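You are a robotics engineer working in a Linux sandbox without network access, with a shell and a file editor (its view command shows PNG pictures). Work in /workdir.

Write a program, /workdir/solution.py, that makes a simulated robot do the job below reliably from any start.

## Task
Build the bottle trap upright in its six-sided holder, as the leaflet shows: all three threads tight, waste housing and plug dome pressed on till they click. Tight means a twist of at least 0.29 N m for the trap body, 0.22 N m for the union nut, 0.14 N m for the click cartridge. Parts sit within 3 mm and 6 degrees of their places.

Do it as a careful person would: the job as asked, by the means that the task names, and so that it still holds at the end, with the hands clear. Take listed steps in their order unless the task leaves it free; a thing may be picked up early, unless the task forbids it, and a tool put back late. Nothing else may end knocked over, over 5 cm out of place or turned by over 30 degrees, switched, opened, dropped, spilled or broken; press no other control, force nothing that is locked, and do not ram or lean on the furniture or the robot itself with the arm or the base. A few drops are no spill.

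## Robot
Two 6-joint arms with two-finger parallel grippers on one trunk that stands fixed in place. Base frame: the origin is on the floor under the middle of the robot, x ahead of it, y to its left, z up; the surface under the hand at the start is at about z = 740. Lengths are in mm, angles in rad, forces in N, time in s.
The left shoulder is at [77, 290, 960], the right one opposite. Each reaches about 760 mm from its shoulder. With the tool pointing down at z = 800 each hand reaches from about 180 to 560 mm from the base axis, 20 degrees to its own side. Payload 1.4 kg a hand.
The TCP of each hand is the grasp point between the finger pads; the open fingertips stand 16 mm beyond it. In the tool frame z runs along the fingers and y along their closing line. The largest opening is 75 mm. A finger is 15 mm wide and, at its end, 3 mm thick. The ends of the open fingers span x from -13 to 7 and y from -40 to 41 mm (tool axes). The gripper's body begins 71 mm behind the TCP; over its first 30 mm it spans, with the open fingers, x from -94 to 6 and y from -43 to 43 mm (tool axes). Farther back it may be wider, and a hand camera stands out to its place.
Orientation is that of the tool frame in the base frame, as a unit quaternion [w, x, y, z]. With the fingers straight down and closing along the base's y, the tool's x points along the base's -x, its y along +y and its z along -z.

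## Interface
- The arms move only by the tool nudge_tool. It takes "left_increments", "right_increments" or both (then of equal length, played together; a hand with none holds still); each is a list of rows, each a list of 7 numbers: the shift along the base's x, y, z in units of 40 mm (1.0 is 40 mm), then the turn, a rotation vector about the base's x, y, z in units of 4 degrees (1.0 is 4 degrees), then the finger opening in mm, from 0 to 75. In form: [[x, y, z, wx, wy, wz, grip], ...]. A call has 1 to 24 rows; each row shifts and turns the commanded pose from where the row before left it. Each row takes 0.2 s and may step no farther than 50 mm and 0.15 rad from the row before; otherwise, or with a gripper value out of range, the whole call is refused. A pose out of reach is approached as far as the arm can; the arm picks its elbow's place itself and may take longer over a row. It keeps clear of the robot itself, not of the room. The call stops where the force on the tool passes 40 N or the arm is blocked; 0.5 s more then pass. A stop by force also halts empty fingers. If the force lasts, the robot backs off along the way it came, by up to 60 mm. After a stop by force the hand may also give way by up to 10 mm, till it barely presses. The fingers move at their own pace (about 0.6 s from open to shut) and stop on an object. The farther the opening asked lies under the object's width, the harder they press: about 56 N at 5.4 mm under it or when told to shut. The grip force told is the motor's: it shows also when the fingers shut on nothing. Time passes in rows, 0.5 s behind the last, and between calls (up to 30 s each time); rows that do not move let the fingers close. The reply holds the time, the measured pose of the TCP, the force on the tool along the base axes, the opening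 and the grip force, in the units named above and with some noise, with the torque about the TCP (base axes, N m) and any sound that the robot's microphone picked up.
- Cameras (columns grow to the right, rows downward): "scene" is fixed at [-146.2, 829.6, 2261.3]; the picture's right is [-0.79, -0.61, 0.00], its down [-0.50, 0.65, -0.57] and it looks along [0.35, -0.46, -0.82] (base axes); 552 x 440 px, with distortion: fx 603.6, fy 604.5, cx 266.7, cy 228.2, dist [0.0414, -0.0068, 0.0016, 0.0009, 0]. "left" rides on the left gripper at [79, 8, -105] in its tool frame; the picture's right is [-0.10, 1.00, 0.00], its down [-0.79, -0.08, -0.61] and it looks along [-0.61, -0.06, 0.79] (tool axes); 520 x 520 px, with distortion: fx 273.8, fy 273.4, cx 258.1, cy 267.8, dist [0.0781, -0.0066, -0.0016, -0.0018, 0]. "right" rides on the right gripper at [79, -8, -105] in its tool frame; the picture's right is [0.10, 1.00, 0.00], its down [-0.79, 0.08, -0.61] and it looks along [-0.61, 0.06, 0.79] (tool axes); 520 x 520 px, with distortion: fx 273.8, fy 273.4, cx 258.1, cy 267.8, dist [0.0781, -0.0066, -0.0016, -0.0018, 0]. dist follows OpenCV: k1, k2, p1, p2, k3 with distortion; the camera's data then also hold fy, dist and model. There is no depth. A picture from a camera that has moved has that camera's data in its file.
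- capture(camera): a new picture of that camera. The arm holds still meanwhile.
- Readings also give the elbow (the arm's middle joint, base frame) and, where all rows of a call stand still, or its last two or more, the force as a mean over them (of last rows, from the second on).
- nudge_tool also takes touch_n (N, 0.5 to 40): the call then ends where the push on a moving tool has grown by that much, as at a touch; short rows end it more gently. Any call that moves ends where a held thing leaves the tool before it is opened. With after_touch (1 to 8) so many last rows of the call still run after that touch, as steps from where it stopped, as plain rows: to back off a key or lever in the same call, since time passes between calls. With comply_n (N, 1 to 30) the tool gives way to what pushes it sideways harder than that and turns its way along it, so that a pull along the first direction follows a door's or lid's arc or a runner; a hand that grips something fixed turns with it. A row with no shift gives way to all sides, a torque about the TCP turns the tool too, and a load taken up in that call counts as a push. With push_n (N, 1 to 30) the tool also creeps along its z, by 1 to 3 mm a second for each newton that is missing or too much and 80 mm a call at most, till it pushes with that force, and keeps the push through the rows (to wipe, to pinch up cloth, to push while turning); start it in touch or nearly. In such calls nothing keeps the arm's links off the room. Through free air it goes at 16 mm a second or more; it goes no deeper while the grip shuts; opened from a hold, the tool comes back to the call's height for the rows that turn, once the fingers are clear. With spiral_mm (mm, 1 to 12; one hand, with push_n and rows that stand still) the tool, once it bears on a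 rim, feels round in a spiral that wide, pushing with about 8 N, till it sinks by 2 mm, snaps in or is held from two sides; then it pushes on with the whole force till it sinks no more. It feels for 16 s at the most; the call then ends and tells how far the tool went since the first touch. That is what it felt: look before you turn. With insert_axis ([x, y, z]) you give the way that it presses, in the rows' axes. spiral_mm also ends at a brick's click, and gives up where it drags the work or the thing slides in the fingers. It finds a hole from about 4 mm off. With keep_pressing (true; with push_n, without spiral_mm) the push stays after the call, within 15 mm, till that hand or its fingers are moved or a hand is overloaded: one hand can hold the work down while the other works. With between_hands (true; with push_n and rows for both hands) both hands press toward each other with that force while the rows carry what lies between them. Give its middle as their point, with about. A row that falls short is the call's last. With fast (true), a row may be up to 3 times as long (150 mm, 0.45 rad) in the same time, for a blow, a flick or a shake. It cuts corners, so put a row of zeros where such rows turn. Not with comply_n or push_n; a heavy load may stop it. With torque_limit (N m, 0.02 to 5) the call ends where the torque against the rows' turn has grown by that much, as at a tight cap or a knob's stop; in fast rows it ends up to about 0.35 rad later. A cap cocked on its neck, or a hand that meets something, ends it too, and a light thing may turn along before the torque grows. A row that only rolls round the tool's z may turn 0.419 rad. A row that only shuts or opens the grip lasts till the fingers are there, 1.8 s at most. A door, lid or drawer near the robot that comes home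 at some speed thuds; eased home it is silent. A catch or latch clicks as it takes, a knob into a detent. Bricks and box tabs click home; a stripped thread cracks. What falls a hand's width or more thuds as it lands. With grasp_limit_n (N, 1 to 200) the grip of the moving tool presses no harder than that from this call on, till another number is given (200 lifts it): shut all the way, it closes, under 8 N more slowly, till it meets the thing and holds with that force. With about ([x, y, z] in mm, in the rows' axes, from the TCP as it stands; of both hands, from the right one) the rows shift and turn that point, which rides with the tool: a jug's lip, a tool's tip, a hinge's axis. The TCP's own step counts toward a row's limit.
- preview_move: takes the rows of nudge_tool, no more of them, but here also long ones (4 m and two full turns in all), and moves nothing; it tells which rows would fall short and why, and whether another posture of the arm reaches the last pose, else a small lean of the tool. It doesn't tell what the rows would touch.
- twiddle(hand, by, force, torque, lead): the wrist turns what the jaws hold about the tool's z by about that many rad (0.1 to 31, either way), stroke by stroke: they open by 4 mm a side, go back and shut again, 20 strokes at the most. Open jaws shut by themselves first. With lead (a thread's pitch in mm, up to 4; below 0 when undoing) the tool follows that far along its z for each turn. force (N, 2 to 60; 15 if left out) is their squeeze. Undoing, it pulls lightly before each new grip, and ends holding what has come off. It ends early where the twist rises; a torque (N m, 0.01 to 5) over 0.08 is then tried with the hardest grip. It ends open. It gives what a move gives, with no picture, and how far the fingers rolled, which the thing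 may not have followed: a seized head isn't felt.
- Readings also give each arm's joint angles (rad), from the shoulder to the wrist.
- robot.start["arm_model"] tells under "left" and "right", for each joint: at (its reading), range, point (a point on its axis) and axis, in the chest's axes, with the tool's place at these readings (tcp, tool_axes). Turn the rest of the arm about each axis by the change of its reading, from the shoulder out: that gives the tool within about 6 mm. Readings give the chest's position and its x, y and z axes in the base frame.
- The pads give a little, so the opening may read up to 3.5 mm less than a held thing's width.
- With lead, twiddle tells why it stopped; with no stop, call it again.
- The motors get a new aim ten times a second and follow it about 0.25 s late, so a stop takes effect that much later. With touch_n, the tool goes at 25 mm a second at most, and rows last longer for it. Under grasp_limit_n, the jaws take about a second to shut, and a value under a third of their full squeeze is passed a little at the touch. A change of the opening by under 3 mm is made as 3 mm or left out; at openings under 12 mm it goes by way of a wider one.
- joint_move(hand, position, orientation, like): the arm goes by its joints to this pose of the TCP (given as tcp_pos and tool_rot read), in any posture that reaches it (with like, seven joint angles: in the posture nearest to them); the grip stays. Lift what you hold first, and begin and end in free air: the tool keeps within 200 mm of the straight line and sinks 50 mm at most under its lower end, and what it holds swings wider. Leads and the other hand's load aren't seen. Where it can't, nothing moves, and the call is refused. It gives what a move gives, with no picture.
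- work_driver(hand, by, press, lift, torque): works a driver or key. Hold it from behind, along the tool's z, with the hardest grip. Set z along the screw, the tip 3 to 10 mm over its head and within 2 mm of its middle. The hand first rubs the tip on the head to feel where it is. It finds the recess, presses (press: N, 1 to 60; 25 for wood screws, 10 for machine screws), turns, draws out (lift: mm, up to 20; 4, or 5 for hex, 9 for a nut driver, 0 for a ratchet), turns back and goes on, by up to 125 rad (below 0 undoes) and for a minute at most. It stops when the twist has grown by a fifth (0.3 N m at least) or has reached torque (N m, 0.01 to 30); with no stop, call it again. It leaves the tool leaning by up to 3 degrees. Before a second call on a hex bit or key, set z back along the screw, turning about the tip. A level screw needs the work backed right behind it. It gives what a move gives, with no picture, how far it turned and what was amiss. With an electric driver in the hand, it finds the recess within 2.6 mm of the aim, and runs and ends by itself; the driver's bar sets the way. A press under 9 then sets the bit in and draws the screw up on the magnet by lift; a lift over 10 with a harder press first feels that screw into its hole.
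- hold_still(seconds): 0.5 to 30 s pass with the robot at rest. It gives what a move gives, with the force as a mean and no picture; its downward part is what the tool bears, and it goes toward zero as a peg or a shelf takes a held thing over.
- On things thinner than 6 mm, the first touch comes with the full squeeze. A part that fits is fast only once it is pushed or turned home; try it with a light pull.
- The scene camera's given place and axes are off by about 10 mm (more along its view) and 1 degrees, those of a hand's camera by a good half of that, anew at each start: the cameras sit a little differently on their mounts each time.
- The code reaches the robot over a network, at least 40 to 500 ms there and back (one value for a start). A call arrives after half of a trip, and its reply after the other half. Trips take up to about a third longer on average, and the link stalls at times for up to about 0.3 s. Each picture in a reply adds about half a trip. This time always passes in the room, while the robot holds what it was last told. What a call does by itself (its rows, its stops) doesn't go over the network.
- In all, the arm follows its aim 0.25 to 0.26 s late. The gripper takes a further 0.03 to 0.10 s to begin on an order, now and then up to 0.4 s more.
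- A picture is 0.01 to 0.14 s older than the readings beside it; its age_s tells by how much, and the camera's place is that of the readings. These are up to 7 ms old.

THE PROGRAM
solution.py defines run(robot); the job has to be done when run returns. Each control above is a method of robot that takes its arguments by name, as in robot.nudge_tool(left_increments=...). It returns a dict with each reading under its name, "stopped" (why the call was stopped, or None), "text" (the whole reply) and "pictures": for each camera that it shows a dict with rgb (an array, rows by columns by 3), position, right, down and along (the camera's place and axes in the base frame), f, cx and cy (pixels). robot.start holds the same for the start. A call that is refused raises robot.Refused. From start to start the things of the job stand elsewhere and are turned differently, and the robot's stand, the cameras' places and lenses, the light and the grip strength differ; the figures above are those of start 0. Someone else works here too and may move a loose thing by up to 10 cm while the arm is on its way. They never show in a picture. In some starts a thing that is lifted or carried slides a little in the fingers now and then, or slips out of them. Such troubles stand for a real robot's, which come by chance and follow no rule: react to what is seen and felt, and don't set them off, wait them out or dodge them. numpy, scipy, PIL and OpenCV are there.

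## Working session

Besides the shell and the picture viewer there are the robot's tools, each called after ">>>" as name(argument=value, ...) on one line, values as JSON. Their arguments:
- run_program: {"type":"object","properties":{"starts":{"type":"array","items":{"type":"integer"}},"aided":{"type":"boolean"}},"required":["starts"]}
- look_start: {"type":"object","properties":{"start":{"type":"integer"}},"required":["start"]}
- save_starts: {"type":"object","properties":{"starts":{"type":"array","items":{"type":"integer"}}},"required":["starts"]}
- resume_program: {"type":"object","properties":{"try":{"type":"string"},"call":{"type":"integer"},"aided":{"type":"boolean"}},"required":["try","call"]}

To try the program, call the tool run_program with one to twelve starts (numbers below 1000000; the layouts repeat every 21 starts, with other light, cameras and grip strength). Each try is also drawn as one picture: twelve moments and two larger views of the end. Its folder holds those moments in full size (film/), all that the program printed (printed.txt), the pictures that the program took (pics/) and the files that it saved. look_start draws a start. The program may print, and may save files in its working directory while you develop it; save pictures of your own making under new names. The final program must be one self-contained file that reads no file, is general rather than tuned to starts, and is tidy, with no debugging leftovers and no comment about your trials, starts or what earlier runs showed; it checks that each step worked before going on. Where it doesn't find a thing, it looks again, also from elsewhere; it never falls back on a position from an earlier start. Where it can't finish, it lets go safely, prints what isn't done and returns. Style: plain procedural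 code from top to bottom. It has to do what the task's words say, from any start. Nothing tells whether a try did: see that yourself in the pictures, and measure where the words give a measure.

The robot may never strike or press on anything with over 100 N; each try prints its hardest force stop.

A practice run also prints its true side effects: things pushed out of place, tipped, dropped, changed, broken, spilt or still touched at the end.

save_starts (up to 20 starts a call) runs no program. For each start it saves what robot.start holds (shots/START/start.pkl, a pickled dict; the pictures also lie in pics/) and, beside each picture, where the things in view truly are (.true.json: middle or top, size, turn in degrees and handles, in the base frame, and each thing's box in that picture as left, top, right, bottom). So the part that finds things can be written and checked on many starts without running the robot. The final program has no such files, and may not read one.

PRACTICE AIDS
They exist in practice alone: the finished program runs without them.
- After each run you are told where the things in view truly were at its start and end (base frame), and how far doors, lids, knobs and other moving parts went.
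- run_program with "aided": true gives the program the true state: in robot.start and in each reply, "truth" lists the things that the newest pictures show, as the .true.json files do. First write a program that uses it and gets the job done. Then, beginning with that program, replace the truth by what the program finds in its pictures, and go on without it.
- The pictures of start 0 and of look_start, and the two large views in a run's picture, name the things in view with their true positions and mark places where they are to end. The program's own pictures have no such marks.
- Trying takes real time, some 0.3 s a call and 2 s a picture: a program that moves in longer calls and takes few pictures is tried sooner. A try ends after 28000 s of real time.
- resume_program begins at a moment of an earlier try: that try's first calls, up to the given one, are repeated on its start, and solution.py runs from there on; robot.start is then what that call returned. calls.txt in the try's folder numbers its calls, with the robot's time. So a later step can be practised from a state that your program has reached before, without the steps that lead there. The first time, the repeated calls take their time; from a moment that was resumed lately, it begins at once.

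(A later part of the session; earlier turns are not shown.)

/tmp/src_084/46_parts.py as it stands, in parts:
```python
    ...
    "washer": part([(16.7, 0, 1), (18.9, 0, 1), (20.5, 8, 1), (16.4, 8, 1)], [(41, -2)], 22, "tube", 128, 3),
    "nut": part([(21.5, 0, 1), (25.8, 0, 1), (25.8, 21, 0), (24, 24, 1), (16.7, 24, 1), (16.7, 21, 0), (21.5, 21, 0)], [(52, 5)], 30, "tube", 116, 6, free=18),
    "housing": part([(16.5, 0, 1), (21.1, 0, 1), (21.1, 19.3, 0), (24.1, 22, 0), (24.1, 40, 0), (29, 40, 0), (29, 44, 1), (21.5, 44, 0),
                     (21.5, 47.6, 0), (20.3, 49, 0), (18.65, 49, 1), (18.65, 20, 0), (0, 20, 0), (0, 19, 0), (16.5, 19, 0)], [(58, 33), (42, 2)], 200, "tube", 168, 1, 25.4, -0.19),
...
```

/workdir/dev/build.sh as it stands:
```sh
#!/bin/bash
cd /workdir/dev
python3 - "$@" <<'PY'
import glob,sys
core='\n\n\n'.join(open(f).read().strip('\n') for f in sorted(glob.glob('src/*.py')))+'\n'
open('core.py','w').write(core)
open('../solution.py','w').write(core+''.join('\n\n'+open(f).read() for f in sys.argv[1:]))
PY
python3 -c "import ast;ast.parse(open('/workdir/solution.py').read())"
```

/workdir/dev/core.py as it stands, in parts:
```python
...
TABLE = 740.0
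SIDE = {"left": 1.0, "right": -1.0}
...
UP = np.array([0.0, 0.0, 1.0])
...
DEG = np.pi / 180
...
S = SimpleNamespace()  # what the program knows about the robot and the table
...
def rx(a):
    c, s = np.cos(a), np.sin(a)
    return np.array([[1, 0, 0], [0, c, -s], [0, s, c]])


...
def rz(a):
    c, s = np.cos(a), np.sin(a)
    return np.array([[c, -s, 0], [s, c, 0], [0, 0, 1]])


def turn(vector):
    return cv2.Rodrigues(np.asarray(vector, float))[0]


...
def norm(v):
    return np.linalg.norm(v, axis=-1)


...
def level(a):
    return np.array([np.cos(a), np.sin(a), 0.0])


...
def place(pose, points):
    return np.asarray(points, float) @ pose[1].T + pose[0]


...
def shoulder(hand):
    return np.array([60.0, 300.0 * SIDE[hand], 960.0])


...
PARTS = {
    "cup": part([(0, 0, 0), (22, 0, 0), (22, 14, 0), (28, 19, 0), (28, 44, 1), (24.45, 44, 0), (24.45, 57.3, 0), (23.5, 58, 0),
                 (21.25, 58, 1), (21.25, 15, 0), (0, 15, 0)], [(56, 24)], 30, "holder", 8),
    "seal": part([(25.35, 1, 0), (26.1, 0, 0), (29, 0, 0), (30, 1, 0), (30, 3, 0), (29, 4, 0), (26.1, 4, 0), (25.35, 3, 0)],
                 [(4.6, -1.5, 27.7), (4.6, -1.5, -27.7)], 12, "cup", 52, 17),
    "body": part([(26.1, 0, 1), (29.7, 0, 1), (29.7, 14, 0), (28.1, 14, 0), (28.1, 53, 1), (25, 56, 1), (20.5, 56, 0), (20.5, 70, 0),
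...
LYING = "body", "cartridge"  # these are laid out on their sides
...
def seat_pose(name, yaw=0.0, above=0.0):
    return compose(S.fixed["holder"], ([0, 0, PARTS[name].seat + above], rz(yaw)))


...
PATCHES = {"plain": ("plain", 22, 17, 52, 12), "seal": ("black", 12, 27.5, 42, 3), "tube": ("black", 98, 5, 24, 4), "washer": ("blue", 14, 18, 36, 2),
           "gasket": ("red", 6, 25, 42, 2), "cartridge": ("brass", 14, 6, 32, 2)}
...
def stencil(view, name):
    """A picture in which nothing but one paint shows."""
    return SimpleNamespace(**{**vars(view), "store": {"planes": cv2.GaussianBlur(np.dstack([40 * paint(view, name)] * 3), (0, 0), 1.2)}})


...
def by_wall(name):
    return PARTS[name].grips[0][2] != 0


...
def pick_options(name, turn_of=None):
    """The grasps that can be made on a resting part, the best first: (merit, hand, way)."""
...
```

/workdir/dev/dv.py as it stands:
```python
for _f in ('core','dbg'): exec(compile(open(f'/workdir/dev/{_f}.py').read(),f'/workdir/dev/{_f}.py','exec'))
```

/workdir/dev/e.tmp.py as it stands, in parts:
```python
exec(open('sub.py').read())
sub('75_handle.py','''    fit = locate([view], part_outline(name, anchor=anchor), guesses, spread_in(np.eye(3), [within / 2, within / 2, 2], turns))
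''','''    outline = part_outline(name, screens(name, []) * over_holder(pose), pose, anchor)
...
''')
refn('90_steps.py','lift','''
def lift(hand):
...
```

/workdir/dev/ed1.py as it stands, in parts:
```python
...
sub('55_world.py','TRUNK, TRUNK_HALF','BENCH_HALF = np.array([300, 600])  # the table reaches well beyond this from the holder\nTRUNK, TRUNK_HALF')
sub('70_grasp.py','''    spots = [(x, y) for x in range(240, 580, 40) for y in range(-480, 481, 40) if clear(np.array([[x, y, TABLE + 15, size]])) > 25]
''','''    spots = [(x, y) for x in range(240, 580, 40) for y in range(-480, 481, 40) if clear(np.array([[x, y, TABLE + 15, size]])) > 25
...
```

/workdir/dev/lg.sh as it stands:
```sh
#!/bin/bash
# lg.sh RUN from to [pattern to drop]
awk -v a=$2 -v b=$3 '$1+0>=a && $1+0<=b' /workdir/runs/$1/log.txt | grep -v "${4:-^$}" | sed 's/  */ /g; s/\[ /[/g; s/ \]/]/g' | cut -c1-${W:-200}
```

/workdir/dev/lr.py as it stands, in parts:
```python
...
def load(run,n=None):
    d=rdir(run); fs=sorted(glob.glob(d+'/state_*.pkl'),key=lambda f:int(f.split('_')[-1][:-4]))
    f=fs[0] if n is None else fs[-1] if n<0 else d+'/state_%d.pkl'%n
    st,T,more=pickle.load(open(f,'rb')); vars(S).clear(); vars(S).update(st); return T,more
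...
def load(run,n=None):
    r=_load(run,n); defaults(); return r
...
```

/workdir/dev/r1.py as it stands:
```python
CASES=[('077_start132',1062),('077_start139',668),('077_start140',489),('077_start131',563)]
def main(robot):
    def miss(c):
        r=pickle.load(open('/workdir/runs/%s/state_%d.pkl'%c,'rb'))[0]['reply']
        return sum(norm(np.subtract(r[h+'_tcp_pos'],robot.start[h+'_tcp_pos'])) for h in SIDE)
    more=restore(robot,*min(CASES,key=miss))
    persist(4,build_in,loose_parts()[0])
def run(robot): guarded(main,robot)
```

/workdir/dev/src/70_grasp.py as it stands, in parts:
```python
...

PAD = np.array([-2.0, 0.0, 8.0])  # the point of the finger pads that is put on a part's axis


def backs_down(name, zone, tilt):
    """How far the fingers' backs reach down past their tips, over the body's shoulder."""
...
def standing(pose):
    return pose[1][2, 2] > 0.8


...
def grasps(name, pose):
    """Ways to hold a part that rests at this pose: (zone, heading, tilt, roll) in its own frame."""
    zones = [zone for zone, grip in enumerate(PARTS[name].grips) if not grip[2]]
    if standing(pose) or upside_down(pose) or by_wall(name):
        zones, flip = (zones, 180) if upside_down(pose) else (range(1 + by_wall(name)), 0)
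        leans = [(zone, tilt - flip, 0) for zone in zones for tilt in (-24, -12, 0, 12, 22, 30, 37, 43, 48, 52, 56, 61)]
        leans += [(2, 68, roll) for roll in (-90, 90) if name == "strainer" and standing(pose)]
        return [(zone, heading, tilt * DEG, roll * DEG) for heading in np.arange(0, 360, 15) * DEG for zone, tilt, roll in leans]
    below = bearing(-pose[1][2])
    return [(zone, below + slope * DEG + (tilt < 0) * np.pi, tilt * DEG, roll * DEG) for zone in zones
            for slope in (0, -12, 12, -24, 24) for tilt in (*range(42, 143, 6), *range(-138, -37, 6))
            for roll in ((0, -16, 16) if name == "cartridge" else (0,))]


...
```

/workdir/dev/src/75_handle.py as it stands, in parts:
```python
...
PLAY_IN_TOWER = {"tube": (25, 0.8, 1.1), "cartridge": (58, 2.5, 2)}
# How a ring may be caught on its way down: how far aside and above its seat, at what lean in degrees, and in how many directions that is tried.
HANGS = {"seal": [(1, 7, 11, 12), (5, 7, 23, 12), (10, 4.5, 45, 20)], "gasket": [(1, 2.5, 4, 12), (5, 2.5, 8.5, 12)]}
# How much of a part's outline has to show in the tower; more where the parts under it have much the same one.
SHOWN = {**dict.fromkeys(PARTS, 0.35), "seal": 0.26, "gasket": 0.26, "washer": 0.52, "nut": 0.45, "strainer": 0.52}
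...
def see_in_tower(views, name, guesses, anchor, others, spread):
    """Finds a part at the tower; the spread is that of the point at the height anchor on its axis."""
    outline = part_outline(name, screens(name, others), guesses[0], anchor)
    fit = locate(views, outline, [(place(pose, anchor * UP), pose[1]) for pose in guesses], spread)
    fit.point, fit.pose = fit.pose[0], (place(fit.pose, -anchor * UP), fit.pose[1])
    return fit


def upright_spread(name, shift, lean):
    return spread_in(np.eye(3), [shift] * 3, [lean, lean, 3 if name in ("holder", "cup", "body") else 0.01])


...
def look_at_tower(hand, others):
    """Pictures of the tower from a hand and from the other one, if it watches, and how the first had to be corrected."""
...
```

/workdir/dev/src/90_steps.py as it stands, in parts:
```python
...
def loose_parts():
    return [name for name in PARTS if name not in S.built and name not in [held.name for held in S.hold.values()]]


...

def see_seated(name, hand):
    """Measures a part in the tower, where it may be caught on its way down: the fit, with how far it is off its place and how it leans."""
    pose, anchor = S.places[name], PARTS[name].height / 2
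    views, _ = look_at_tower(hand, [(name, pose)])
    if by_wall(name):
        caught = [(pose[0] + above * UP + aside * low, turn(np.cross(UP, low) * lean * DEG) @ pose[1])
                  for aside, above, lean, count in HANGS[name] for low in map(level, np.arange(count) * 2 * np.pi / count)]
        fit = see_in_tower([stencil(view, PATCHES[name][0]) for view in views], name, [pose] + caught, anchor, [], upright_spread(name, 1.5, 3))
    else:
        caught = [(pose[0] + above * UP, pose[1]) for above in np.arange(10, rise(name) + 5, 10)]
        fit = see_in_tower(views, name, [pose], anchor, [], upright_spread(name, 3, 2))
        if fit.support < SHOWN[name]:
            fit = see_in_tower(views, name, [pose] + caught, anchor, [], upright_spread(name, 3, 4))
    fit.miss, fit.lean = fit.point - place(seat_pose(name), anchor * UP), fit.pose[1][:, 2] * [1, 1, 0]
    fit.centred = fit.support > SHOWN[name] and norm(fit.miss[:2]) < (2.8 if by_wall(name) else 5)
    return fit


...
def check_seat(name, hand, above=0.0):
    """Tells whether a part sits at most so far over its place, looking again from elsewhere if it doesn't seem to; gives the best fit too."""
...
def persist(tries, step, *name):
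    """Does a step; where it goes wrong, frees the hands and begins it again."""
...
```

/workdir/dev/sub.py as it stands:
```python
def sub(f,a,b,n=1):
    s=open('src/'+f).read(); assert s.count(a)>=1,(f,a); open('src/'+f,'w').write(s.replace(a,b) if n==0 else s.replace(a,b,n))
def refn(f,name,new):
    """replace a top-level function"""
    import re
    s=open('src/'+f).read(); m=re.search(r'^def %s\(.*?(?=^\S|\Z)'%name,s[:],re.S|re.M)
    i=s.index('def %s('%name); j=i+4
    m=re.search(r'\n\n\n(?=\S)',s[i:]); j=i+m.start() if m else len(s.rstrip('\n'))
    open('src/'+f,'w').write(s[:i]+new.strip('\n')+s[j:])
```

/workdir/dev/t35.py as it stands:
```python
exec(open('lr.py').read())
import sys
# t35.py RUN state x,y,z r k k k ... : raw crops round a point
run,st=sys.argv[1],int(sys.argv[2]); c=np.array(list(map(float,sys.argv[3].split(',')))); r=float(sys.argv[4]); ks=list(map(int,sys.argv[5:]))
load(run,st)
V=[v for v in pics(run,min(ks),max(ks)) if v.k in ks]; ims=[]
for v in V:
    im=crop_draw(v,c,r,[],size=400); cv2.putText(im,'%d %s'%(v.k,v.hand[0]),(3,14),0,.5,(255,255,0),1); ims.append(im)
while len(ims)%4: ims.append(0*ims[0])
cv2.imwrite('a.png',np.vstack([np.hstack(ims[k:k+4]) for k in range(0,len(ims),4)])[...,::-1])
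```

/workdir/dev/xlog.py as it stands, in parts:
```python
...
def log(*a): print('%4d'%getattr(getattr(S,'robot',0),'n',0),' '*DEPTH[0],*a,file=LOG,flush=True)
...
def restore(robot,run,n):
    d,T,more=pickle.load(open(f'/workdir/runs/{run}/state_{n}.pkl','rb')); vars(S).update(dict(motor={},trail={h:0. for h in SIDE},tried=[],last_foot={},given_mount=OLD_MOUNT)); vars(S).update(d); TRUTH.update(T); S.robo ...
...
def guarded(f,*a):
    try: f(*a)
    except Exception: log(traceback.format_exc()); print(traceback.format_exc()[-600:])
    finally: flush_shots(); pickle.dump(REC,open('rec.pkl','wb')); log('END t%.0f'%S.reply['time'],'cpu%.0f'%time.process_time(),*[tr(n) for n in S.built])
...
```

```bash
cd /workdir/dev; export OMP_NUM_THREADS=1; cat > t67.py <<'EOF'
exec(open('lr.py').read())
import sys
load('086_start154',490); P0=dict(S.places)
S.fixed['leaflet']=(np.array([2000.,0,740]),np.eye(3))
for name in sys.argv[1:] or PARTS:
  part=PARTS[name]
  for kind in ['stand']*(name not in LYING)+['along','across','back']*(part.height>40):
    out=[]
    for d in range(640,781,10):
        S.places={}; spot=np.r_[(shoulder('left')+d*level(0.4))[:2],TABLE]
        if kind=='stand': S.places[name]=(spot,np.eye(3))
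        else:
            R=rz(0.4+dict(along=np.pi/2,across=0,back=-np.pi/2)[kind])@rx(np.pi/2+part.slope)@rz(-0.25*(name=='body')); S.places[name]=(spot+part.lying*UP-part.height/2*R[:,2],R)
        o=pick_options(name)
        if not o: break
        out.append('%d:%.2f/z%d/%d'%(d,o[0][0],o[0][2][0],round(o[0][2][2]/DEG)))
    print(name,kind,*out[-3:],flush=True)
EOF
python3 t67.py cup seal body tube > /tmp/a0 & python3 t67.py washer nut housing gasket strainer cartridge dome; wait; cat /tmp/a0; grep -n "^FINGER =" -A3 src/*.py
python3 - <<'EOF'
import glob,re,numpy as np
# moves by the other worker
for run in sorted(sum([glob.glob(f'/workdir/runs/{r}_start*') for r in ('052','055','068','071','075','085','086')],[])):
    L=open(run+'/log.txt').read().split('\n')
    for i,l in enumerate(L):
        if 'FIND AGAIN' in l and 'resting' in L[i-1] and ' 14 ' in L[i-1]:
            a=np.array(re.search(r'\[([^\]]*)\]',l).group(1).split(),float)[:2]
            f=[m for m in L[i:i+12] if 'found again' in m]
            if not f: continue
            b=np.array(re.search(r'\[([^\]]*)\]',f[0]).group(1).split(),float)[:2]
            D=lambda p:min(np.hypot(p[0]-60,abs(p[1])-300),9999)
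            if np.linalg.norm(a-b)>25: print(run[-12:],l.split()[3],a,b,'moved %.0f  reach %.0f -> %.0f'%(np.linalg.norm(a-b),D(a),D(b)))
EOF
```

```text
washer stand 660:0.77/z0/48 670:0.69/z0/52 680:0.54/z0/52
nut stand 660:1.00/z0/52 670:0.97/z0/52 680:0.76/z0/52
housing stand 690:1.00/z0/61 700:0.92/z0/61 710:0.62/z0/61
housing along 680:1.00/z1/132 690:0.95/z1/132 700:0.72/z1/132
housing across
housing back 640:0.84/z0/-42 650:0.24/z0/-42
gasket stand 660:0.87/z1/48 670:0.78/z0/52 680:0.67/z1/52
strainer stand 740:0.03/z2/68 750:0.03/z2/68 760:0.03/z2/68
cartridge along 650:0.72/z1/138 660:0.65/z1/138 670:0.43/z1/138
cartridge across
cartridge back 670:0.72/z0/-42 680:0.65/z0/-42 690:0.40/z0/-42
dome stand 660:1.00/z0/52 670:0.97/z0/52 680:0.76/z0/52
cup stand 690:0.85/z0/56 700:0.23/z0/61 710:0.15/z0/61
cup along 650:1.00/z0/138 660:0.91/z0/138 670:0.58/z0/138
cup across
cup back 650:1.00/z0/-42 660:0.97/z0/-42 670:0.77/z0/-42
seal stand 670:0.57/z0/52 680:0.49/z1/52 690:0.18/z0/52
body along 670:1.00/z1/138 680:0.91/z1/138 690:0.60/z1/138
body across
body back 690:0.50/z0/-42 700:0.47/z0/-42 710:0.35/z0/-42
tube stand 690:1.00/z0/61 700:0.92/z0/61 710:0.62/z0/61
tube along 680:1.00/z1/138 690:0.91/z1/138 700:0.57/z1/138
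tube across
tube back 680:1.00/z0/-42 690:0.95/z0/-42 700:0.73/z0/-42
src/40_see.py:4:FINGER = np.array([[-43.1, 1.8, -28.8], [-18.4, 0.23, -0.3], [-4.4, 0.05, 14.8], [5.7, 0.23, 15.4],
src/40_see.py-5-                   [6.8, 2.47, 14.9], [6.8, 7.4, -12.3], [6.95, 22.5, -48.8]])
src/40_see.py-6-GRIPPER_PIECES = [np.vstack([FINGER[1:6], [[6.8, 0.6, -12.3], [-29, 0.9, -12.3]]]),
src/40_see.py-7-                  np.vstack([FINGER[[0, 5, 6]], [[6.8, 0.6, -12.3], [-29, 0.9, -12.3], [7, 25, -75], [7, 2, -75], [-75, 2, -60]]]),
/052_start56 cup [357. 132.] [402. 100.] moved 55  reach 341 -> 396
/052_start57 dome [281. -39.] [359. -17.] moved 81  reach 342 -> 412
/055_start47 strainer [320. -40.] [340. -83.] moved 47  reach 368 -> 354
/055_start49 cup [609.  56.] [650.  93.] moved 55  reach 601 -> 625
/055_start53 nut [612. 220.] [549. 262.] moved 76  reach 558 -> 490
/055_start53 dome [452. 280.] [440. 309.] moved 31  reach 393 -> 380
/055_start55 cup [ 454. -202.] [ 471. -153.] moved 52  reach 406 -> 436
/055_start63 seal [281.  36.] [180.  56.] moved 103  reach 344 -> 272
/055_start72 nut [390. 471.] [326. 502.] moved 71  reach 372 -> 334
068_start102 gasket [ 378. -384.] [ 376. -321.] moved 63  reach 329 -> 317
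068_start103 gasket [609. -27.] [625.  15.] moved 45  reach 613 -> 633
068_start104 housing [654. -82.] [ 683. -135.] moved 60  reach 633 -> 644
/068_start98 cup [358. 133.] [411. 208.] moved 92  reach 342 -> 363
/068_start99 seal [280.   0.] [ 607. -368.] moved 492  reach 372 -> 551
071_start119 body [483. 278.] [554. 268.] moved 72  reach 424 -> 495
075_start117 gasket [ 364. -317.] [ 328. -365.] moved 60  reach 304 -> 276
075_start124 cartridge [386. -10.] [451.  58.] moved 94  reach 436 -> 460
075_start126 cup [ 622. -139.] [622. -79.] moved 60  reach 585 -> 604
075_start126 cartridge [262.  22.] [296.  39.] moved 38  reach 344 -> 352
085_start147 cup [ 624. -141.] [612. -69.] moved 73  reach 586 -> 598
085_start152 cup [475. -45.] [528. -14.] moved 61  reach 487 -> 548
085_start153 cup [423. 322.] [438. 254.] moved 70  reach 364 -> 381
086_start154 nut [652. 511.] [702. 563.] moved 72  reach 628 -> 694
```

```bash
cd /workdir/dev; export OMP_NUM_THREADS=1; W=200 ./lg.sh 086_start155 367 395 "reg " | head -22;  W=200 ./lg.sh 086_start155 472 486 "reg " | head -16; W=200 ./lg.sh 086_start157 499 535 "reg " | head -22; python3 t35.py 086_start155 485 521,-100,913 45 475 476 479 482
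```

```text
 367 DROPPED washer [2. -1. 64.]
 367 TROUBLE the washer was dropped
 369 ===== check_seat washer right t558 cpu85
 371 see washer 0.34(0.31)/150 moved [0.8 -0.7 0.4] at [0.8 -0.7 132.4] lean [-0.3 0.6] T[washer [520.0, -104.0] yaw -21.0 tilt 34 z [903.0, 941.0]]
 371 see washer 0.35(0.31)/150 moved [0.8 -0.7 0.6] at [0.8 -0.7 132.6] lean [-0.7 1.3] T[washer [520.0, -104.0] yaw -21.0 tilt 34 z [903.0, 941.0]]
 371 SEAT washer 0.35 [0.8 -0.7 0.6] [-0.7 1.3]
 372 watch right [483. -118. 926.]
 374 see washer 0.32(0.30)/156 moved [1. -1.1 0.] at [1. -1.1 132.] lean [-0.7 0.3] T[washer [520.0, -104.0] yaw -21.0 tilt 34 z [903.0, 941.0]]
 374 see washer 0.40(0.38)/154 moved [-0.4 -0.7 -6.9] at [-0.4 -0.7 125.1] lean [-1.4 -0.1] T[washer [520.0, -104.0] yaw -21.0 tilt 34 z [903.0, 941.0]]
 374 SEAT washer 0.40 [-0.4 -0.7 -6.9] [-1.4 -0.1]
 375 watch left [459. 13. 924.]
 377 see washer 0.36(0.35)/133 moved [-0.4 -1.9 0.5] at [-0.4 -1.9 132.5] lean [-1.1 0.5] T[washer [520.0, -104.0] yaw -21.0 tilt 34 z [903.0, 941.0]]
 377 see washer 0.37(0.36)/133 moved [-0.3 -1.9 0.5] at [-0.3 -1.9 132.5] lean [-1.4 0.6] T[washer [520.0, -104.0] yaw -21.0 tilt 34 z [903.0, 941.0]]
 377 SEAT washer 0.37 [-0.3 -1.9 0.5] [-1.4 0.6]
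 378 watch right [482. -119. 925.]
 380 see washer 0.36(0.35)/133 moved [0.5 -1. -3.1] at [0.5 -1. 128.9] lean [0. 0.5] T[washer [520.0, -104.0] yaw -21.0 tilt 34 z [903.0, 941.0]]
 380 see washer 0.37(0.36)/133 moved [0.6 -1. -3.1] at [0.6 -1. 128.9] lean [-0.2 0.6] T[washer [520.0, -104.0] yaw -21.0 tilt 34 z [903.0, 941.0]]
 380 SEAT washer 0.37 [0.6 -1. -3.1] [-0.2 0.6]
 380 TROUBLE the washer doesn't sit in its place
 380 ===== build_in washer t565 cpu89
 380 FIND AGAIN washer [519. -100. 740.] T[washer [520.0, -104.0] yaw -21.0 tilt 34 z [903.0, 941.0]]
 384 found 2 missing [] washer 0.64[522. -103. 920.]
 472 DROPPED nut [1. -1. 89.]
 472 TROUBLE the nut was dropped
 474 ===== check_seat nut right t684 cpu105
 476 see nut 0.23(0.20)/236 moved [-3. -0.6 -3.8] at [-3. -0.6 130.2] lean [0.2 -0.2] T[nut [521.0, -100.0] yaw 129.0 tilt 21 z [889.0, 937.0]]
 476 see nut 0.35(0.30)/203 moved [2.9 0.5 35.2] at [2.9 0.5 169.2] lean [-0.4 0.1] T[nut [521.0, -100.0] yaw 129.0 tilt 21 z [889.0, 937.0]]
 476 SEAT nut 0.35 [2.9 0.5 41.2] [-0.4 0.1]
 477 watch right [484. -121. 926.]
 479 see nut 0.21(0.16)/222 moved [0.2 -1.2 1.6] at [0.2 -1.2 135.6] lean [0.2 -0.4] T[nut [521.0, -100.0] yaw 129.0 tilt 21 z [889.0, 937.0]]
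 479 see nut 0.30(0.27)/156 moved [0.4 -1.9 44.6] at [0.4 -1.9 178.6] lean [1.1 -1.6] T[nut [521.0, -100.0] yaw 129.0 tilt 21 z [889.0, 937.0]]
 479 SEAT nut 0.30 [0.4 -1.9 50.6] [1.1 -1.6]
 480 watch left [460. 11. 926.]
 482 see nut 0.37(0.36)/195 moved [-5.8 -2.4 -5.9] at [-5.8 -2.4 128.1] lean [0.2 -1.8] T[nut [521.0, -100.0] yaw 129.0 tilt 21 z [889.0, 937.0]]
 482 see nut 0.37(0.37)/195 moved [-5.9 -2.3 -5.9] at [-5.9 -2.3 128.1] lean [0.6 -2.4] T[nut [521.0, -100.0] yaw 129.0 tilt 21 z [889.0, 937.0]]
 482 SEAT nut 0.37 [-5.9 -2.3 0.1] [0.6 -2.4]
 483 watch right [484. -122. 926.]
 485 see nut 0.36(0.36)/195 moved [-5.9 -2.4 -5.8] at [-5.9 -2.4 128.2] lean [0.2 -2.2] T[nut [521.0, -100.0] yaw 129.0 tilt 21 z [889.0, 937.0]]
 499 DROPPED housing [2. 3. 25.]
 499 TROUBLE the housing was dropped
 501 ===== check_seat housing left t809 cpu101
 503 see housing 0.38(0.34)/353 moved [4. 0.1 3.3] at [4. 0.1 195.8] lean [1.8 1.7] T[housing [522.0, 101.0] yaw 26.0 tilt 7 z [910.0, 967.0]]
 503 SEAT housing 0.38 [4. 0.1 3.3] [1.8 1.7]
 504 watch left [476. 122. 988.]
 506 see housing 0.39(0.34)/310 moved [2.6 2. 3.8] at [2.6 2. 196.3] lean [2.4 0.8] T[housing [522.0, 101.0] yaw 26.0 tilt 7 z [910.0, 967.0]]
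 506 SEAT housing 0.39 [2.6 2. 3.8] [2.4 0.8]
 507 watch right [499. -2. 973.]
 509 see housing 0.37(0.34)/314 moved [1.1 2.5 3.7] at [1.1 2.5 196.2] lean [2.8 0.4] T[housing [522.0, 101.0] yaw 26.0 tilt 7 z [910.0, 967.0]]
 509 SEAT housing 0.37 [1.1 2.5 3.7] [2.8 0.4]
 510 watch left [475. 122. 987.]
 512 see housing 0.36(0.33)/314 moved [1.1 2.6 3.7] at [1.1 2.6 196.2] lean [3.1 0.4] T[housing [522.0, 101.0] yaw 26.0 tilt 7 z [910.0, 967.0]]
 512 SEAT housing 0.36 [1.1 2.6 3.7] [3.1 0.4]
 512 TROUBLE the housing doesn't sit in its place
 512 ===== build_in housing t816 cpu103
 512 direct housing 78 0.98
 512 take housing left 0 [15. 30. 0.] q2 1.14
 515 resting housing 14 0.39/228 [1.1 -0.4 -0.5] [-0. 0. 0.] T[housing [522.0, 101.0] yaw 26.0 tilt 7 z [910.0, 967.0]]
 524 resting housing 4 0.32/208 [-0.6 -0.6 1.6] [0. 0. -0.] T[housing [522.0, 101.0] yaw 26.0 tilt 7 z [910.0, 967.0]]
 534 held housing 0.27/209 [-0.1 0. -0.] [0. -0. -0.] gap 56.0 T[housing [509.0, 105.0] yaw 26.0 tilt 6 z [974.0, 1029.0]]
 534 taken True gap 56.0
```

View /workdir/dev/a.png

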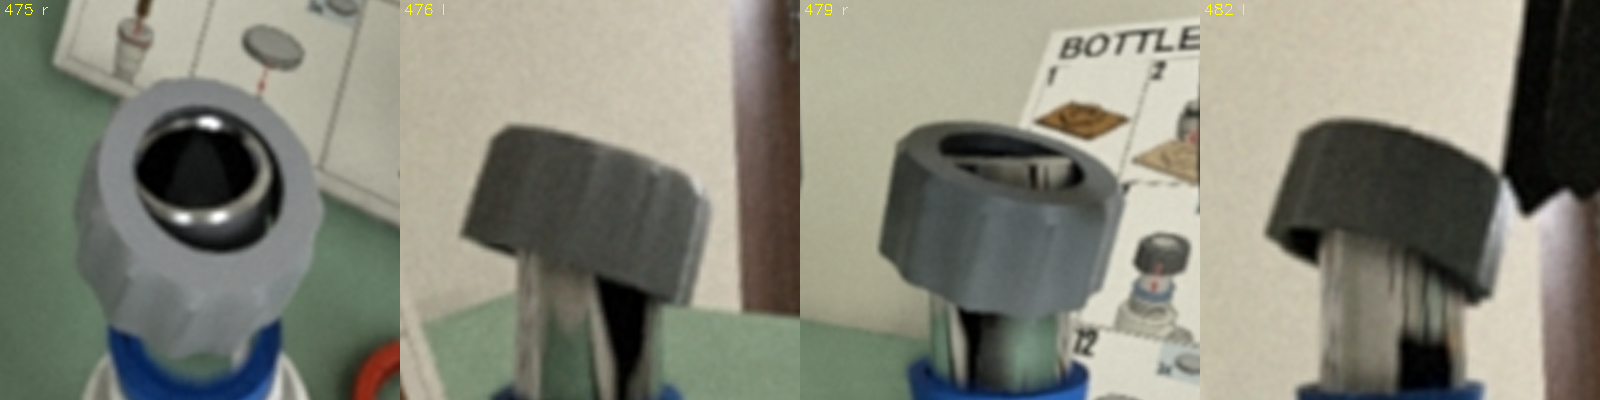

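```bash
cd /workdir/dev; export OMP_NUM_THREADS=1; cat > e.py <<'EOF'
exec(open('sub.py').read())
sub('75_handle.py','''# How a ring may be caught on its way down: how far aside and above its seat, at what lean in degrees, and in how many directions that is tried.
HANGS = {"seal": [(1, 7, 11, 12), (5, 7, 23, 12), (10, 4.5, 45, 20)], "gasket": [(1, 2.5, 4, 12), (5, 2.5, 8.5, 12)]}
''','''# How a part may be caught on its way down: how far aside and above its place, at what lean in degrees, and in how many directions that is tried.
HANGS = {"cup": [(0, 11, 0, 1), (0, 5, 12, 8)], "seal": [(1, 7, 11, 12), (5, 7, 23, 12), (10, 4.5, 45, 20)], "body": [(0, 3, 8, 8)],
         "tube": [(0, 44, 0, 1)], "washer": [(0, 56, 0, 1)], "nut": [(0, 41, 0, 1), (-4, 40, 21, 16)],
         "housing": [(0, 16, 0, 1), (-1, 4, 7, 8)], "gasket": [(1, 2.5, 4, 12), (5, 2.5, 8.5, 12)],
         "strainer": [(0, 17, 0, 1), (0, 5, 12, 8)], "cartridge": [(0, 12, 14, 8)], "dome": [(0, 7, 8, 8)]}
''')
refn('90_steps.py','see_seated','''def see_seated(name, hand):
    """Measures a part in the tower, where it may be caught on its way down: the fit, with how far it is off its place and how it leans."""
    pose, anchor = S.places[name], PARTS[name].height / 2
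    views, _ = look_at_tower(hand, [(name, pose)])
    guesses = [pose] + [(pose[0] + above * UP + aside * low, turn(np.cross(UP, low) * lean * DEG) @ pose[1])
                        for aside, above, lean, count in HANGS[name] for low in map(level, np.arange(count) * 2 * np.pi / count)]
    if by_wall(name):
        fit = see_in_tower([stencil(view, PATCHES[name][0]) for view in views], name, guesses, anchor, [], upright_spread(name, 1.5, 3))
    else:
        fit = see_in_tower(views, name, [pose], anchor, [], upright_spread(name, 3, 2))
        if fit.support < max(SHOWN[name], 0.45):
            fit = see_in_tower(views, name, guesses, anchor, [], upright_spread(name, 3, 3))
    fit.miss, fit.lean = fit.point - place(seat_pose(name), anchor * UP), fit.pose[1][:, 2] * [1, 1, 0]
    fit.centred = fit.support > SHOWN[name] and norm(fit.miss[:2]) < (2.8 if by_wall(name) else 5)
    return fit
''')
sub('46_parts.py','''(21.5, 21, 0)], [(52, 5)], 30, "tube", 116, 6, free=18),''','''(21.5, 21, 0)],
                [(52, 5), (52, 9), (52, 15)], 30, "tube", 116, 6, free=18),''')
EOF
python3 e.py; sed -i "1s/.*/CASES=[('086_start154',490),('086_start155',474)]/" r1.py; cat > r2.py <<'EOF'
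CASES=[('086_start154',490),('086_start155',474),('085_start154',794)]
def main(robot):
    def miss(c):
        r=pickle.load(open('/workdir/runs/%s/state_%d.pkl'%c,'rb'))[0]['reply']
        return sum(norm(np.subtract(r[h+'_tcp_pos'],robot.start[h+'_tcp_pos'])) for h in SIDE)
    c=min(CASES,key=miss); more=restore(robot,*c)
    if c[1]==474:
        sits,fit=check_seat('nut','right',6); S.built.remove('nut'); S.places['nut']=fit.pose
    persist(2,build_in,loose_parts()[0])
def run(robot): guarded(main,robot)
EOF
./build.sh xlog.py r2.py; python3 t57.py 086_start155 474 nut 475,476 478,479 481,482 484,485; python3 t57.py 086_start157 501 housing 502,503 505,506; python3 t67.py nut
```

```text
[475, 476] 0.55 [ 0.9 -0.3 44. ] [ -8.1 -17.9] tilt 20 0.7s
[478, 479] 0.71 [ 0.9 -0.5 43.8] [ -8.2 -18.1] tilt 20 1.0s
[481, 482] 0.61 [ 0.9 -0.6 44.2] [ -8.7 -18.4] tilt 21 1.0s
[484, 485] 0.61 [ 0.9 -0.7 44.2] [ -8.9 -18.3] tilt 21 1.0s
[502, 503] 0.62 [2.7 1.8 5.4] [6.1 4.3] tilt 7 0.8s
[505, 506] 0.62 [2.1 2.3 5.5] [6.4 3.8] tilt 7 1.0s
nut stand 660:1.00/z0/52 670:0.97/z0/52 680:0.76/z0/52
```

```bash
cd /workdir/dev; export OMP_NUM_THREADS=1; cat > e.py <<'EOF'
exec(open('sub.py').read())
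sub('46_parts.py','[(52, 5), (52, 9), (52, 15)]','[(52, 5), (52, 7), (52, 15)]')
sub('70_grasp.py','''        leans += [(2, 68, roll) for roll in (-90, 90) if name == "strainer" and standing(pose)]
''','''        leans += FAR_GRASPS.get(name, []) * bool(standing(pose))
''')
sub('70_grasp.py','''part's axis

''','''part's axis
FAR_GRASPS = {"nut": [(2, 56, 0), (2, 60, 0)], "strainer": [(2, 68, -90), (2, 68, 90)]}  # zone, tilt and roll, for the end of the arm's reach

''')
EOF
python3 e.py; ./build.sh xlog.py r2.py; sed -n 1,8p src/70_grasp.py; python3 t67.py nut strainer
```

```text
# ---------------------------------------------------------------- choosing grasps

PAD = np.array([-2.0, 0.0, 8.0])  # the point of the finger pads that is put on a part's axis
FAR_GRASPS = {"nut": [(2, 56, 0), (2, 60, 0)], "strainer": [(2, 68, -90), (2, 68, 90)]}  # zone, tilt and roll, for the end of the arm's reach


def backs_down(name, zone, tilt):
    """How far the fingers' backs reach down past their tips, over the body's shoulder."""
nut stand 670:0.97/z0/52 680:0.76/z0/52 690:0.42/z2/56
strainer stand 740:0.03/z2/68 750:0.03/z2/68 760:0.03/z2/68
```

```bash
cd /workdir/dev; export OMP_NUM_THREADS=1; cp /tmp/src_084/46_parts.py src/; cat > e.py <<'EOF'
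exec(open('sub.py').read())
sub('70_grasp.py','''        leans += FAR_GRASPS.get(name, []) * bool(standing(pose))
''','''        leans += [(2, 68, roll) for roll in (-90, 90) if name == "strainer" and standing(pose)]
''')
sub('70_grasp.py','''FAR_GRASPS = {"nut": [(2, 56, 0), (2, 60, 0)], "strainer": [(2, 68, -90), (2, 68, 90)]}  # zone, tilt and roll, for the end of the arm's reach
''','')
EOF
python3 e.py; ./build.sh xlog.py r2.py; python3 undef.py | grep -v "unused local"
```

```text
unused globals {'run'}
```

>>> resume_program(try="086_start155", call=474, aided=true)

```text
start 155: the program ran to its end; ended at 751 s after 70 calls; force stops 0; side effects: none; picture: runs/087_start155/film.png
truly, at the start (base frame, mm): trap cup middle [455.0, 152.0, 769.0], turned 176.0 degrees; cup seal middle [465.0, -267.0, 756.0], turned -90.0 degrees; dip tube middle [610.0, 33.0, 790.0], turned 149.0 degrees; cone washer middle [465.0, -335.0, 758.0], turned -90.0 degrees; basin gasket middle [626.0, -143.0, 744.0], turned 111.0 degrees; waste strainer middle [579.0, -257.0, 751.0], turned 128.0 degrees; trap body middle [329.0, 227.0, 766.0], turned -176.0 degrees; union nut middle [332.0, -91.0, 752.0], turned 150.0 degrees; waste housing middle [646.0, 179.0, 764.0], turned 34.0 degrees; click cartridge middle [341.0, -212.0, 751.0], turned 105.0 degrees; plug dome middle [376.0, -508.0, 751.0], turned 77.0 degrees
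truly, at the end (base frame, mm): trap cup middle [520.0, -100.0, 777.0], turned 150.0 degrees; cup seal middle [521.0, -100.0, 794.0], turned -144.0 degrees; dip tube middle [519.0, -99.0, 874.0], turned 157.0 degrees; basin gasket middle [626.0, -143.0, 744.0], turned 111.0 degrees; waste strainer middle [579.0, -257.0, 751.0], turned 128.0 degrees; trap body middle [521.0, -108.0, 832.0], turned -84.0 degrees; union nut middle [520.0, -100.0, 874.0], turned 97.0 degrees; waste housing middle [646.0, 179.0, 764.0], turned 34.0 degrees; click cartridge middle [341.0, -212.0, 751.0], turned 105.0 degrees; plug dome middle [376.0, -508.0, 751.0], turned 77.0 degrees; leaflet middle [803.0, -120.0, 873.0], turned -97.0 degrees
```

>>> resume_program(try="085_start154", call=794, aided=true)

```text
start 154: the program ran to its end; ended at 1531 s after 317 calls; force stops 0; side effects: none; picture: runs/088_start154/film.png
truly, at the start (base frame, mm): trap cup middle [608.0, 56.0, 769.0], turned -25.0 degrees; cup seal middle [465.0, -117.0, 756.0], turned -90.0 degrees; dip tube middle [674.0, 326.0, 790.0], turned -163.0 degrees; cone washer middle [465.0, -185.0, 758.0], turned -90.0 degrees; basin gasket middle [301.0, -336.0, 744.0], turned 102.0 degrees; waste strainer middle [310.0, -229.0, 751.0], turned 171.0 degrees; trap body middle [458.0, 218.0, 766.0], turned 78.0 degrees; union nut middle [655.0, 511.0, 752.0], turned -8.0 degrees; waste housing middle [401.0, 313.0, 764.0], turned -43.0 degrees; click cartridge middle [517.0, -237.0, 753.0], turned 35.0 degrees; plug dome middle [599.0, -217.0, 751.0], turned -65.0 degrees
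truly, at the end (base frame, mm): trap cup middle [520.0, 50.0, 777.0], turned -31.0 degrees; dip tube middle [521.0, 49.0, 874.0], turned 158.0 degrees; basin gasket middle [521.0, 50.0, 956.0], turned -158.0 degrees; waste strainer middle [521.0, 50.0, 952.0], turned -161.0 degrees; trap body middle [517.0, 42.0, 832.0], turned -112.0 degrees; union nut middle [520.0, 50.0, 868.0], turned -57.0 degrees; waste housing middle [521.0, 49.0, 933.0], turned -72.0 degrees; click cartridge middle [521.0, 49.0, 960.0], turned 174.0 degrees; plug dome middle [599.0, -217.0, 751.0], turned -65.0 degrees; leaflet middle [792.0, 12.0, 873.0], turned -100.0 degrees
the cartridge doesn't go on the strainer: trying again
```

```bash
cd /workdir/dev; ./sm.sh 087_start155 088_start154; W=200 ./lg.sh 088_start154 794 900 "reg " | head -48; grep -o "^ *[0-9]* .*T\[body[^z]*z" ../runs/085_start154/log.txt | sed 's/^\( *[0-9]*\).*T\[body/\1/' | awk '$1>300' | head -20; grep -n "send\|screw" ../runs/085_start154/log.txt | awk '$2>600 && $2<635' | cut -c1-170
```

```text
087_start155 s.55 s.70 s.63 s.63 | 485 NUT L s.68 | END 544 cpu10
088_start154 | 794 CARTRIDGE mv:cartridge miss@801 mv:cartridge L l22 l21 l22 l21 l29 l22 l22 TR@1047 l2 | 1063 CARTRIDGE L s.63 | END 1111 cpu43
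 794 ===== build_in cartridge t1158 cpu1
 794 direct cartridge 196 0.08
 794 ===== shift_part cartridge t1158 cpu2
 794 move cartridge 0.62 [335. -375. 751.]
 794 take cartridge right 0 [-90. 102. 0.] q2 1.14
 799 resting cartridge 14 0.67/80 [55.5 -31.1 -11.8] [-72.1 -156.9 1.5] T[cartridge [517.0, -237.0] yaw 35.0 tilt 74 z [732.0, 775.0]]
 801 taken False gap 40.0
 801 direct cartridge 161 0.00
 801 ===== shift_part cartridge t1178 cpu6
 801 move cartridge 0.34 [469. -507. 751.]
 801 take cartridge right 2 [270. -78. -16.] q2 1.00
 803 resting cartridge 14 0.79/84 [0.3 2.9 -1.7] [0.5 1.4 -0.7] T[cartridge [517.0, -237.0] yaw 35.0 tilt 74 z [732.0, 775.0]]
 812 resting cartridge 4 0.76/80 [0.2 0.4 1.1] [0.2 0.6 0.1] T[cartridge [517.0, -237.0] yaw 35.0 tilt 74 z [732.0, 775.0]]
 822 held cartridge 0.64/74 [-2.8 0.3 -1.9] [0. 0.2 0.2] gap 20.6 T[cartridge [519.0, -234.0] yaw 44.0 tilt 75 z [783.0, 825.0]]
 822 taken True gap 20.6
 837 lowered 14.8 of 14.0 at [484.5 -468.8 760.] lag [1.6 1.2 0.] F [-0.1, 0.2, 1.8] T [-0.02, 0.04, 0.0] gap 20.6
 841 resting cartridge 20 0.69/82 [-0.8 -0. -1.2] [-1.2 0.5 -0.3] T[cartridge [482.0, -477.0] yaw -23.0 tilt 90 z [737.0, 764.0]]
 841 direct cartridge 534 0.52
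 841 take cartridge right 0 [90. 60. 0.] q2 1.05
 844 resting cartridge 14 0.67/73 [-0.4 0.9 0.3] [-0.7 0.3 0.2] T[cartridge [482.0, -477.0] yaw -23.0 tilt 90 z [737.0, 764.0]]
 850 resting cartridge 4 0.63/74 [-1.3 -1.3 -0.9] [-0.3 0.1 -0.2] T[cartridge [482.0, -477.0] yaw -23.0 tilt 90 z [737.0, 764.0]]
 857 resting cartridge 4 0.68/74 [-0.9 -0.3 -3.1] [2.2 -1. -0.3] T[cartridge [482.0, -477.0] yaw -23.0 tilt 90 z [737.0, 764.0]]
 859 resting cartridge 4 0.70/74 [0.2 0.4 -0.9] [-0.2 0.1 -0.] T[cartridge [482.0, -477.0] yaw -23.0 tilt 90 z [737.0, 764.0]]
 863 held cartridge 0.79/73 [-0.2 0.2 -0.5] [0. -7.2 -0.1] gap 20.7 T[cartridge [484.0, -467.0] yaw -33.0 tilt 89 z [779.0, 804.0]]
 863 taken True gap 20.7
 863 ===== put_in cartridge right t1255 cpu14
 867 watch left [440. 146. 1009.]
 869 see strainer 0.60(0.60)/270 moved [0.4 0.5 -0.1] at [0.4 0.5 222.9] lean [0.3 -0.1] T[strainer [520.0, 50.0] yaw -161.0 tilt 0 z [941.0, 963.0]]
 869 see cartridge 0.64(0.56)/122 moved [-5.9 -4.8 1.3] at [-10.2 -4.8 244.2] lean [4.9 3.7] T[cartridge [513.0, 47.0] yaw -137.0 tilt 5 z [983.0, 1043.0]]
 874 see strainer 0.58(0.56)/270 moved [0. -0.2 -0.1] at [0.4 0.3 222.8] lean [0.5 -0.] T[strainer [520.0, 50.0] yaw -161.0 tilt 0 z [941.0, 963.0]]
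 874 see cartridge 0.68(0.61)/121 moved [-0.6 0.3 0.] at [-0. 1.2 231.2] lean [0. 0.2] T[cartridge [521.0, 52.0] yaw -137.0 tilt 1 z [971.0, 1029.0]]
 877 see strainer 0.59(0.56)/262 moved [0.2 0.1 -0.1] at [0.6 0.4 222.7] lean [0.5 -0.] T[strainer [520.0, 50.0] yaw -161.0 tilt 0 z [941.0, 963.0]]
 877 see cartridge 0.67(0.61)/122 moved [0.1 -0.1 -0.4] at [0.8 -0.3 227.4] lean [0. 0.2] T[cartridge [522.0, 50.0] yaw -137.0 tilt 1 z [967.0, 1026.0]]
 892 lowered 22.2 of 34.0 at [523.2 47.8 994.8] lag [-2.2 -3. -4.] F [-0.3, -0.4, 1.8] T [-0.01, 0.05, 0.01] gap 20.7
 895 see strainer 0.59(0.56)/270 moved [0.3 0.1 -0.2] at [0.3 0.1 222.8] lean [0.4 -0.] T[strainer [520.0, 50.0] yaw -161.0 tilt 0 z [941.0, 963.0]]
 895 see cartridge 0.67(0.57)/122 moved [0.1 0.2 0.1] at [1. 0.2 232.4] lean [0.2 0.1] T[cartridge [522.0, 51.0] yaw -136.0 tilt 1 z [972.0, 1031.0]]
 898 see strainer 0.61(0.61)/270 moved [0.2 0.1 -0.1] at [0.5 0.2 222.8] lean [0.5 -0.1] T[strainer [520.0, 50.0] yaw -161.0 tilt 0 z [941.0, 963.0]]
 898 see cartridge 0.68(0.62)/121 moved [0.2 -0.5 0.1] at [-0.2 -0.5 232.3] lean [0.1 -0.1] T[cartridge [521.0, 50.0] yaw -136.0 tilt 1 z [972.0, 1030.0]]
 306 [519.0, 42.0] yaw -101.0 tilt 0 z
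 365 [517.0, 42.0] yaw -109.0 tilt 0 z
 397 [517.0, 42.0] yaw -109.0 tilt 0 z
 400 [517.0, 42.0] yaw -109.0 tilt 0 z
 407 [517.0, 42.0] yaw -109.0 tilt 0 z
 412 [517.0, 42.0] yaw -109.0 tilt 0 z
 415 [517.0, 42.0] yaw -109.0 tilt 0 z
1191 [518.0, 42.0] yaw -110.0 tilt 0 z
252: 604    send49   at [520.2  53.4 877.9] lag [0. 0. 0.] F [7.1, -2.0, 3.3] T [0.08, -0.1, 0.05] gap 50.5
253: 605    send1    at [521.2  55.4 877.3] lag [ 2.9  0.3 -2.5] F [1.4, -1.4, 5.2] T [0.05, 0.01, 0.08] gap 50.5
254: 606    send1    at [521.4  55.5 877.3] lag [ 2.9  0.1 -2.5] F [-9.9, 1.6, 1.5] T [-0.04, -0.14, 0.29] gap 50.5
255: 607    send1    at [520.9  55.6 877.6] lag [ 3.5  0.1 -2.8] F [-10.3, 2.3, 1.5] T [0.04, -0.14, 0.37] gap 50.4
256: 608    send1    at [521.1  55.7 877.8] lag [ 3.5  0.  -3. ] F [-6.9, 1.8, 2.5] T [0.05, -0.08, 0.32] gap 50.4
257: 618    send1    at [517.6  45.6 874.3] lag [-0.8 -2.2  1.2] F [-1.6, 0.3, 0.1] T [-0.01, 0.05, 0.09] gap 50.0
258: 619    send1    at [517.5  45.5 874.4] lag [-0.8 -1.9  1.1] F [3.2, -4.3, 1.1] T [0.04, 0.08, 0.32] gap 50.0
259: 620    send1    at [517.   45.4 874.8] lag [-0.3 -1.6  0.8] F [8.5, -5.9, 0.6] T [0.09, 0.1, 0.27] gap 50.0
260: 621    send1    at [516.8  46.1 874.8] lag [-0.2 -2.1  0.7] F [7.5, -6.2, 0.3] T [0.09, 0.2, 0.48] gap 50.0
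261: 622    send1    at [516.9  46.7 874.3] lag [-0.4 -2.5  1.2] F [-0.8, 0.0, -0.7] T [0.03, 0.0, 0.37] gap 50.0
262: 623    send1    at [517.   47.3 874.5] lag [-0.6 -2.8  1. ] F [6.6, -6.2, 0.9] T [0.07, 0.13, 0.46] gap 50.0
263: 624    send1    at [516.6  46.9 874.1] lag [-0.3 -2.3  1.4] F [3.1, -2.7, 0.6] T [0.0, 0.08, 0.38] gap 50.0
264: 625    send1    at [517.   47.5 874.4] lag [-0.8 -2.7  1.1] F [5.5, -5.9, 1.7] T [0.07, 0.09, 0.47] gap 50.0
265: 626    send1    at [516.8  47.6 874.5] lag [-0.5 -2.6  1. ] F [6.3, -6.2, 1.1] T [0.1, 0.18, 0.5] gap 50.0
266: 627    send1    at [516.2  47.8 874.3] lag [-0.1 -2.6  1.2] F [2.7, -4.1, 1.6] T [0.07, 0.12, 0.57] gap 50.0
267: 628    send1    at [516.1  48.4 874.5] lag [-0. -3.  1.] F [6.9, -6.7, 0.4] T [0.22, 0.15, 0.78] gap 50.0
268: 629    send1    at [517.7  49.4 873.9] lag [-1.6 -1.   0.6] F [-6.5, 5.4, -0.2] T [0.02, -0.09, 0.08] gap 50.0
269: 631   screwed nut 737
```

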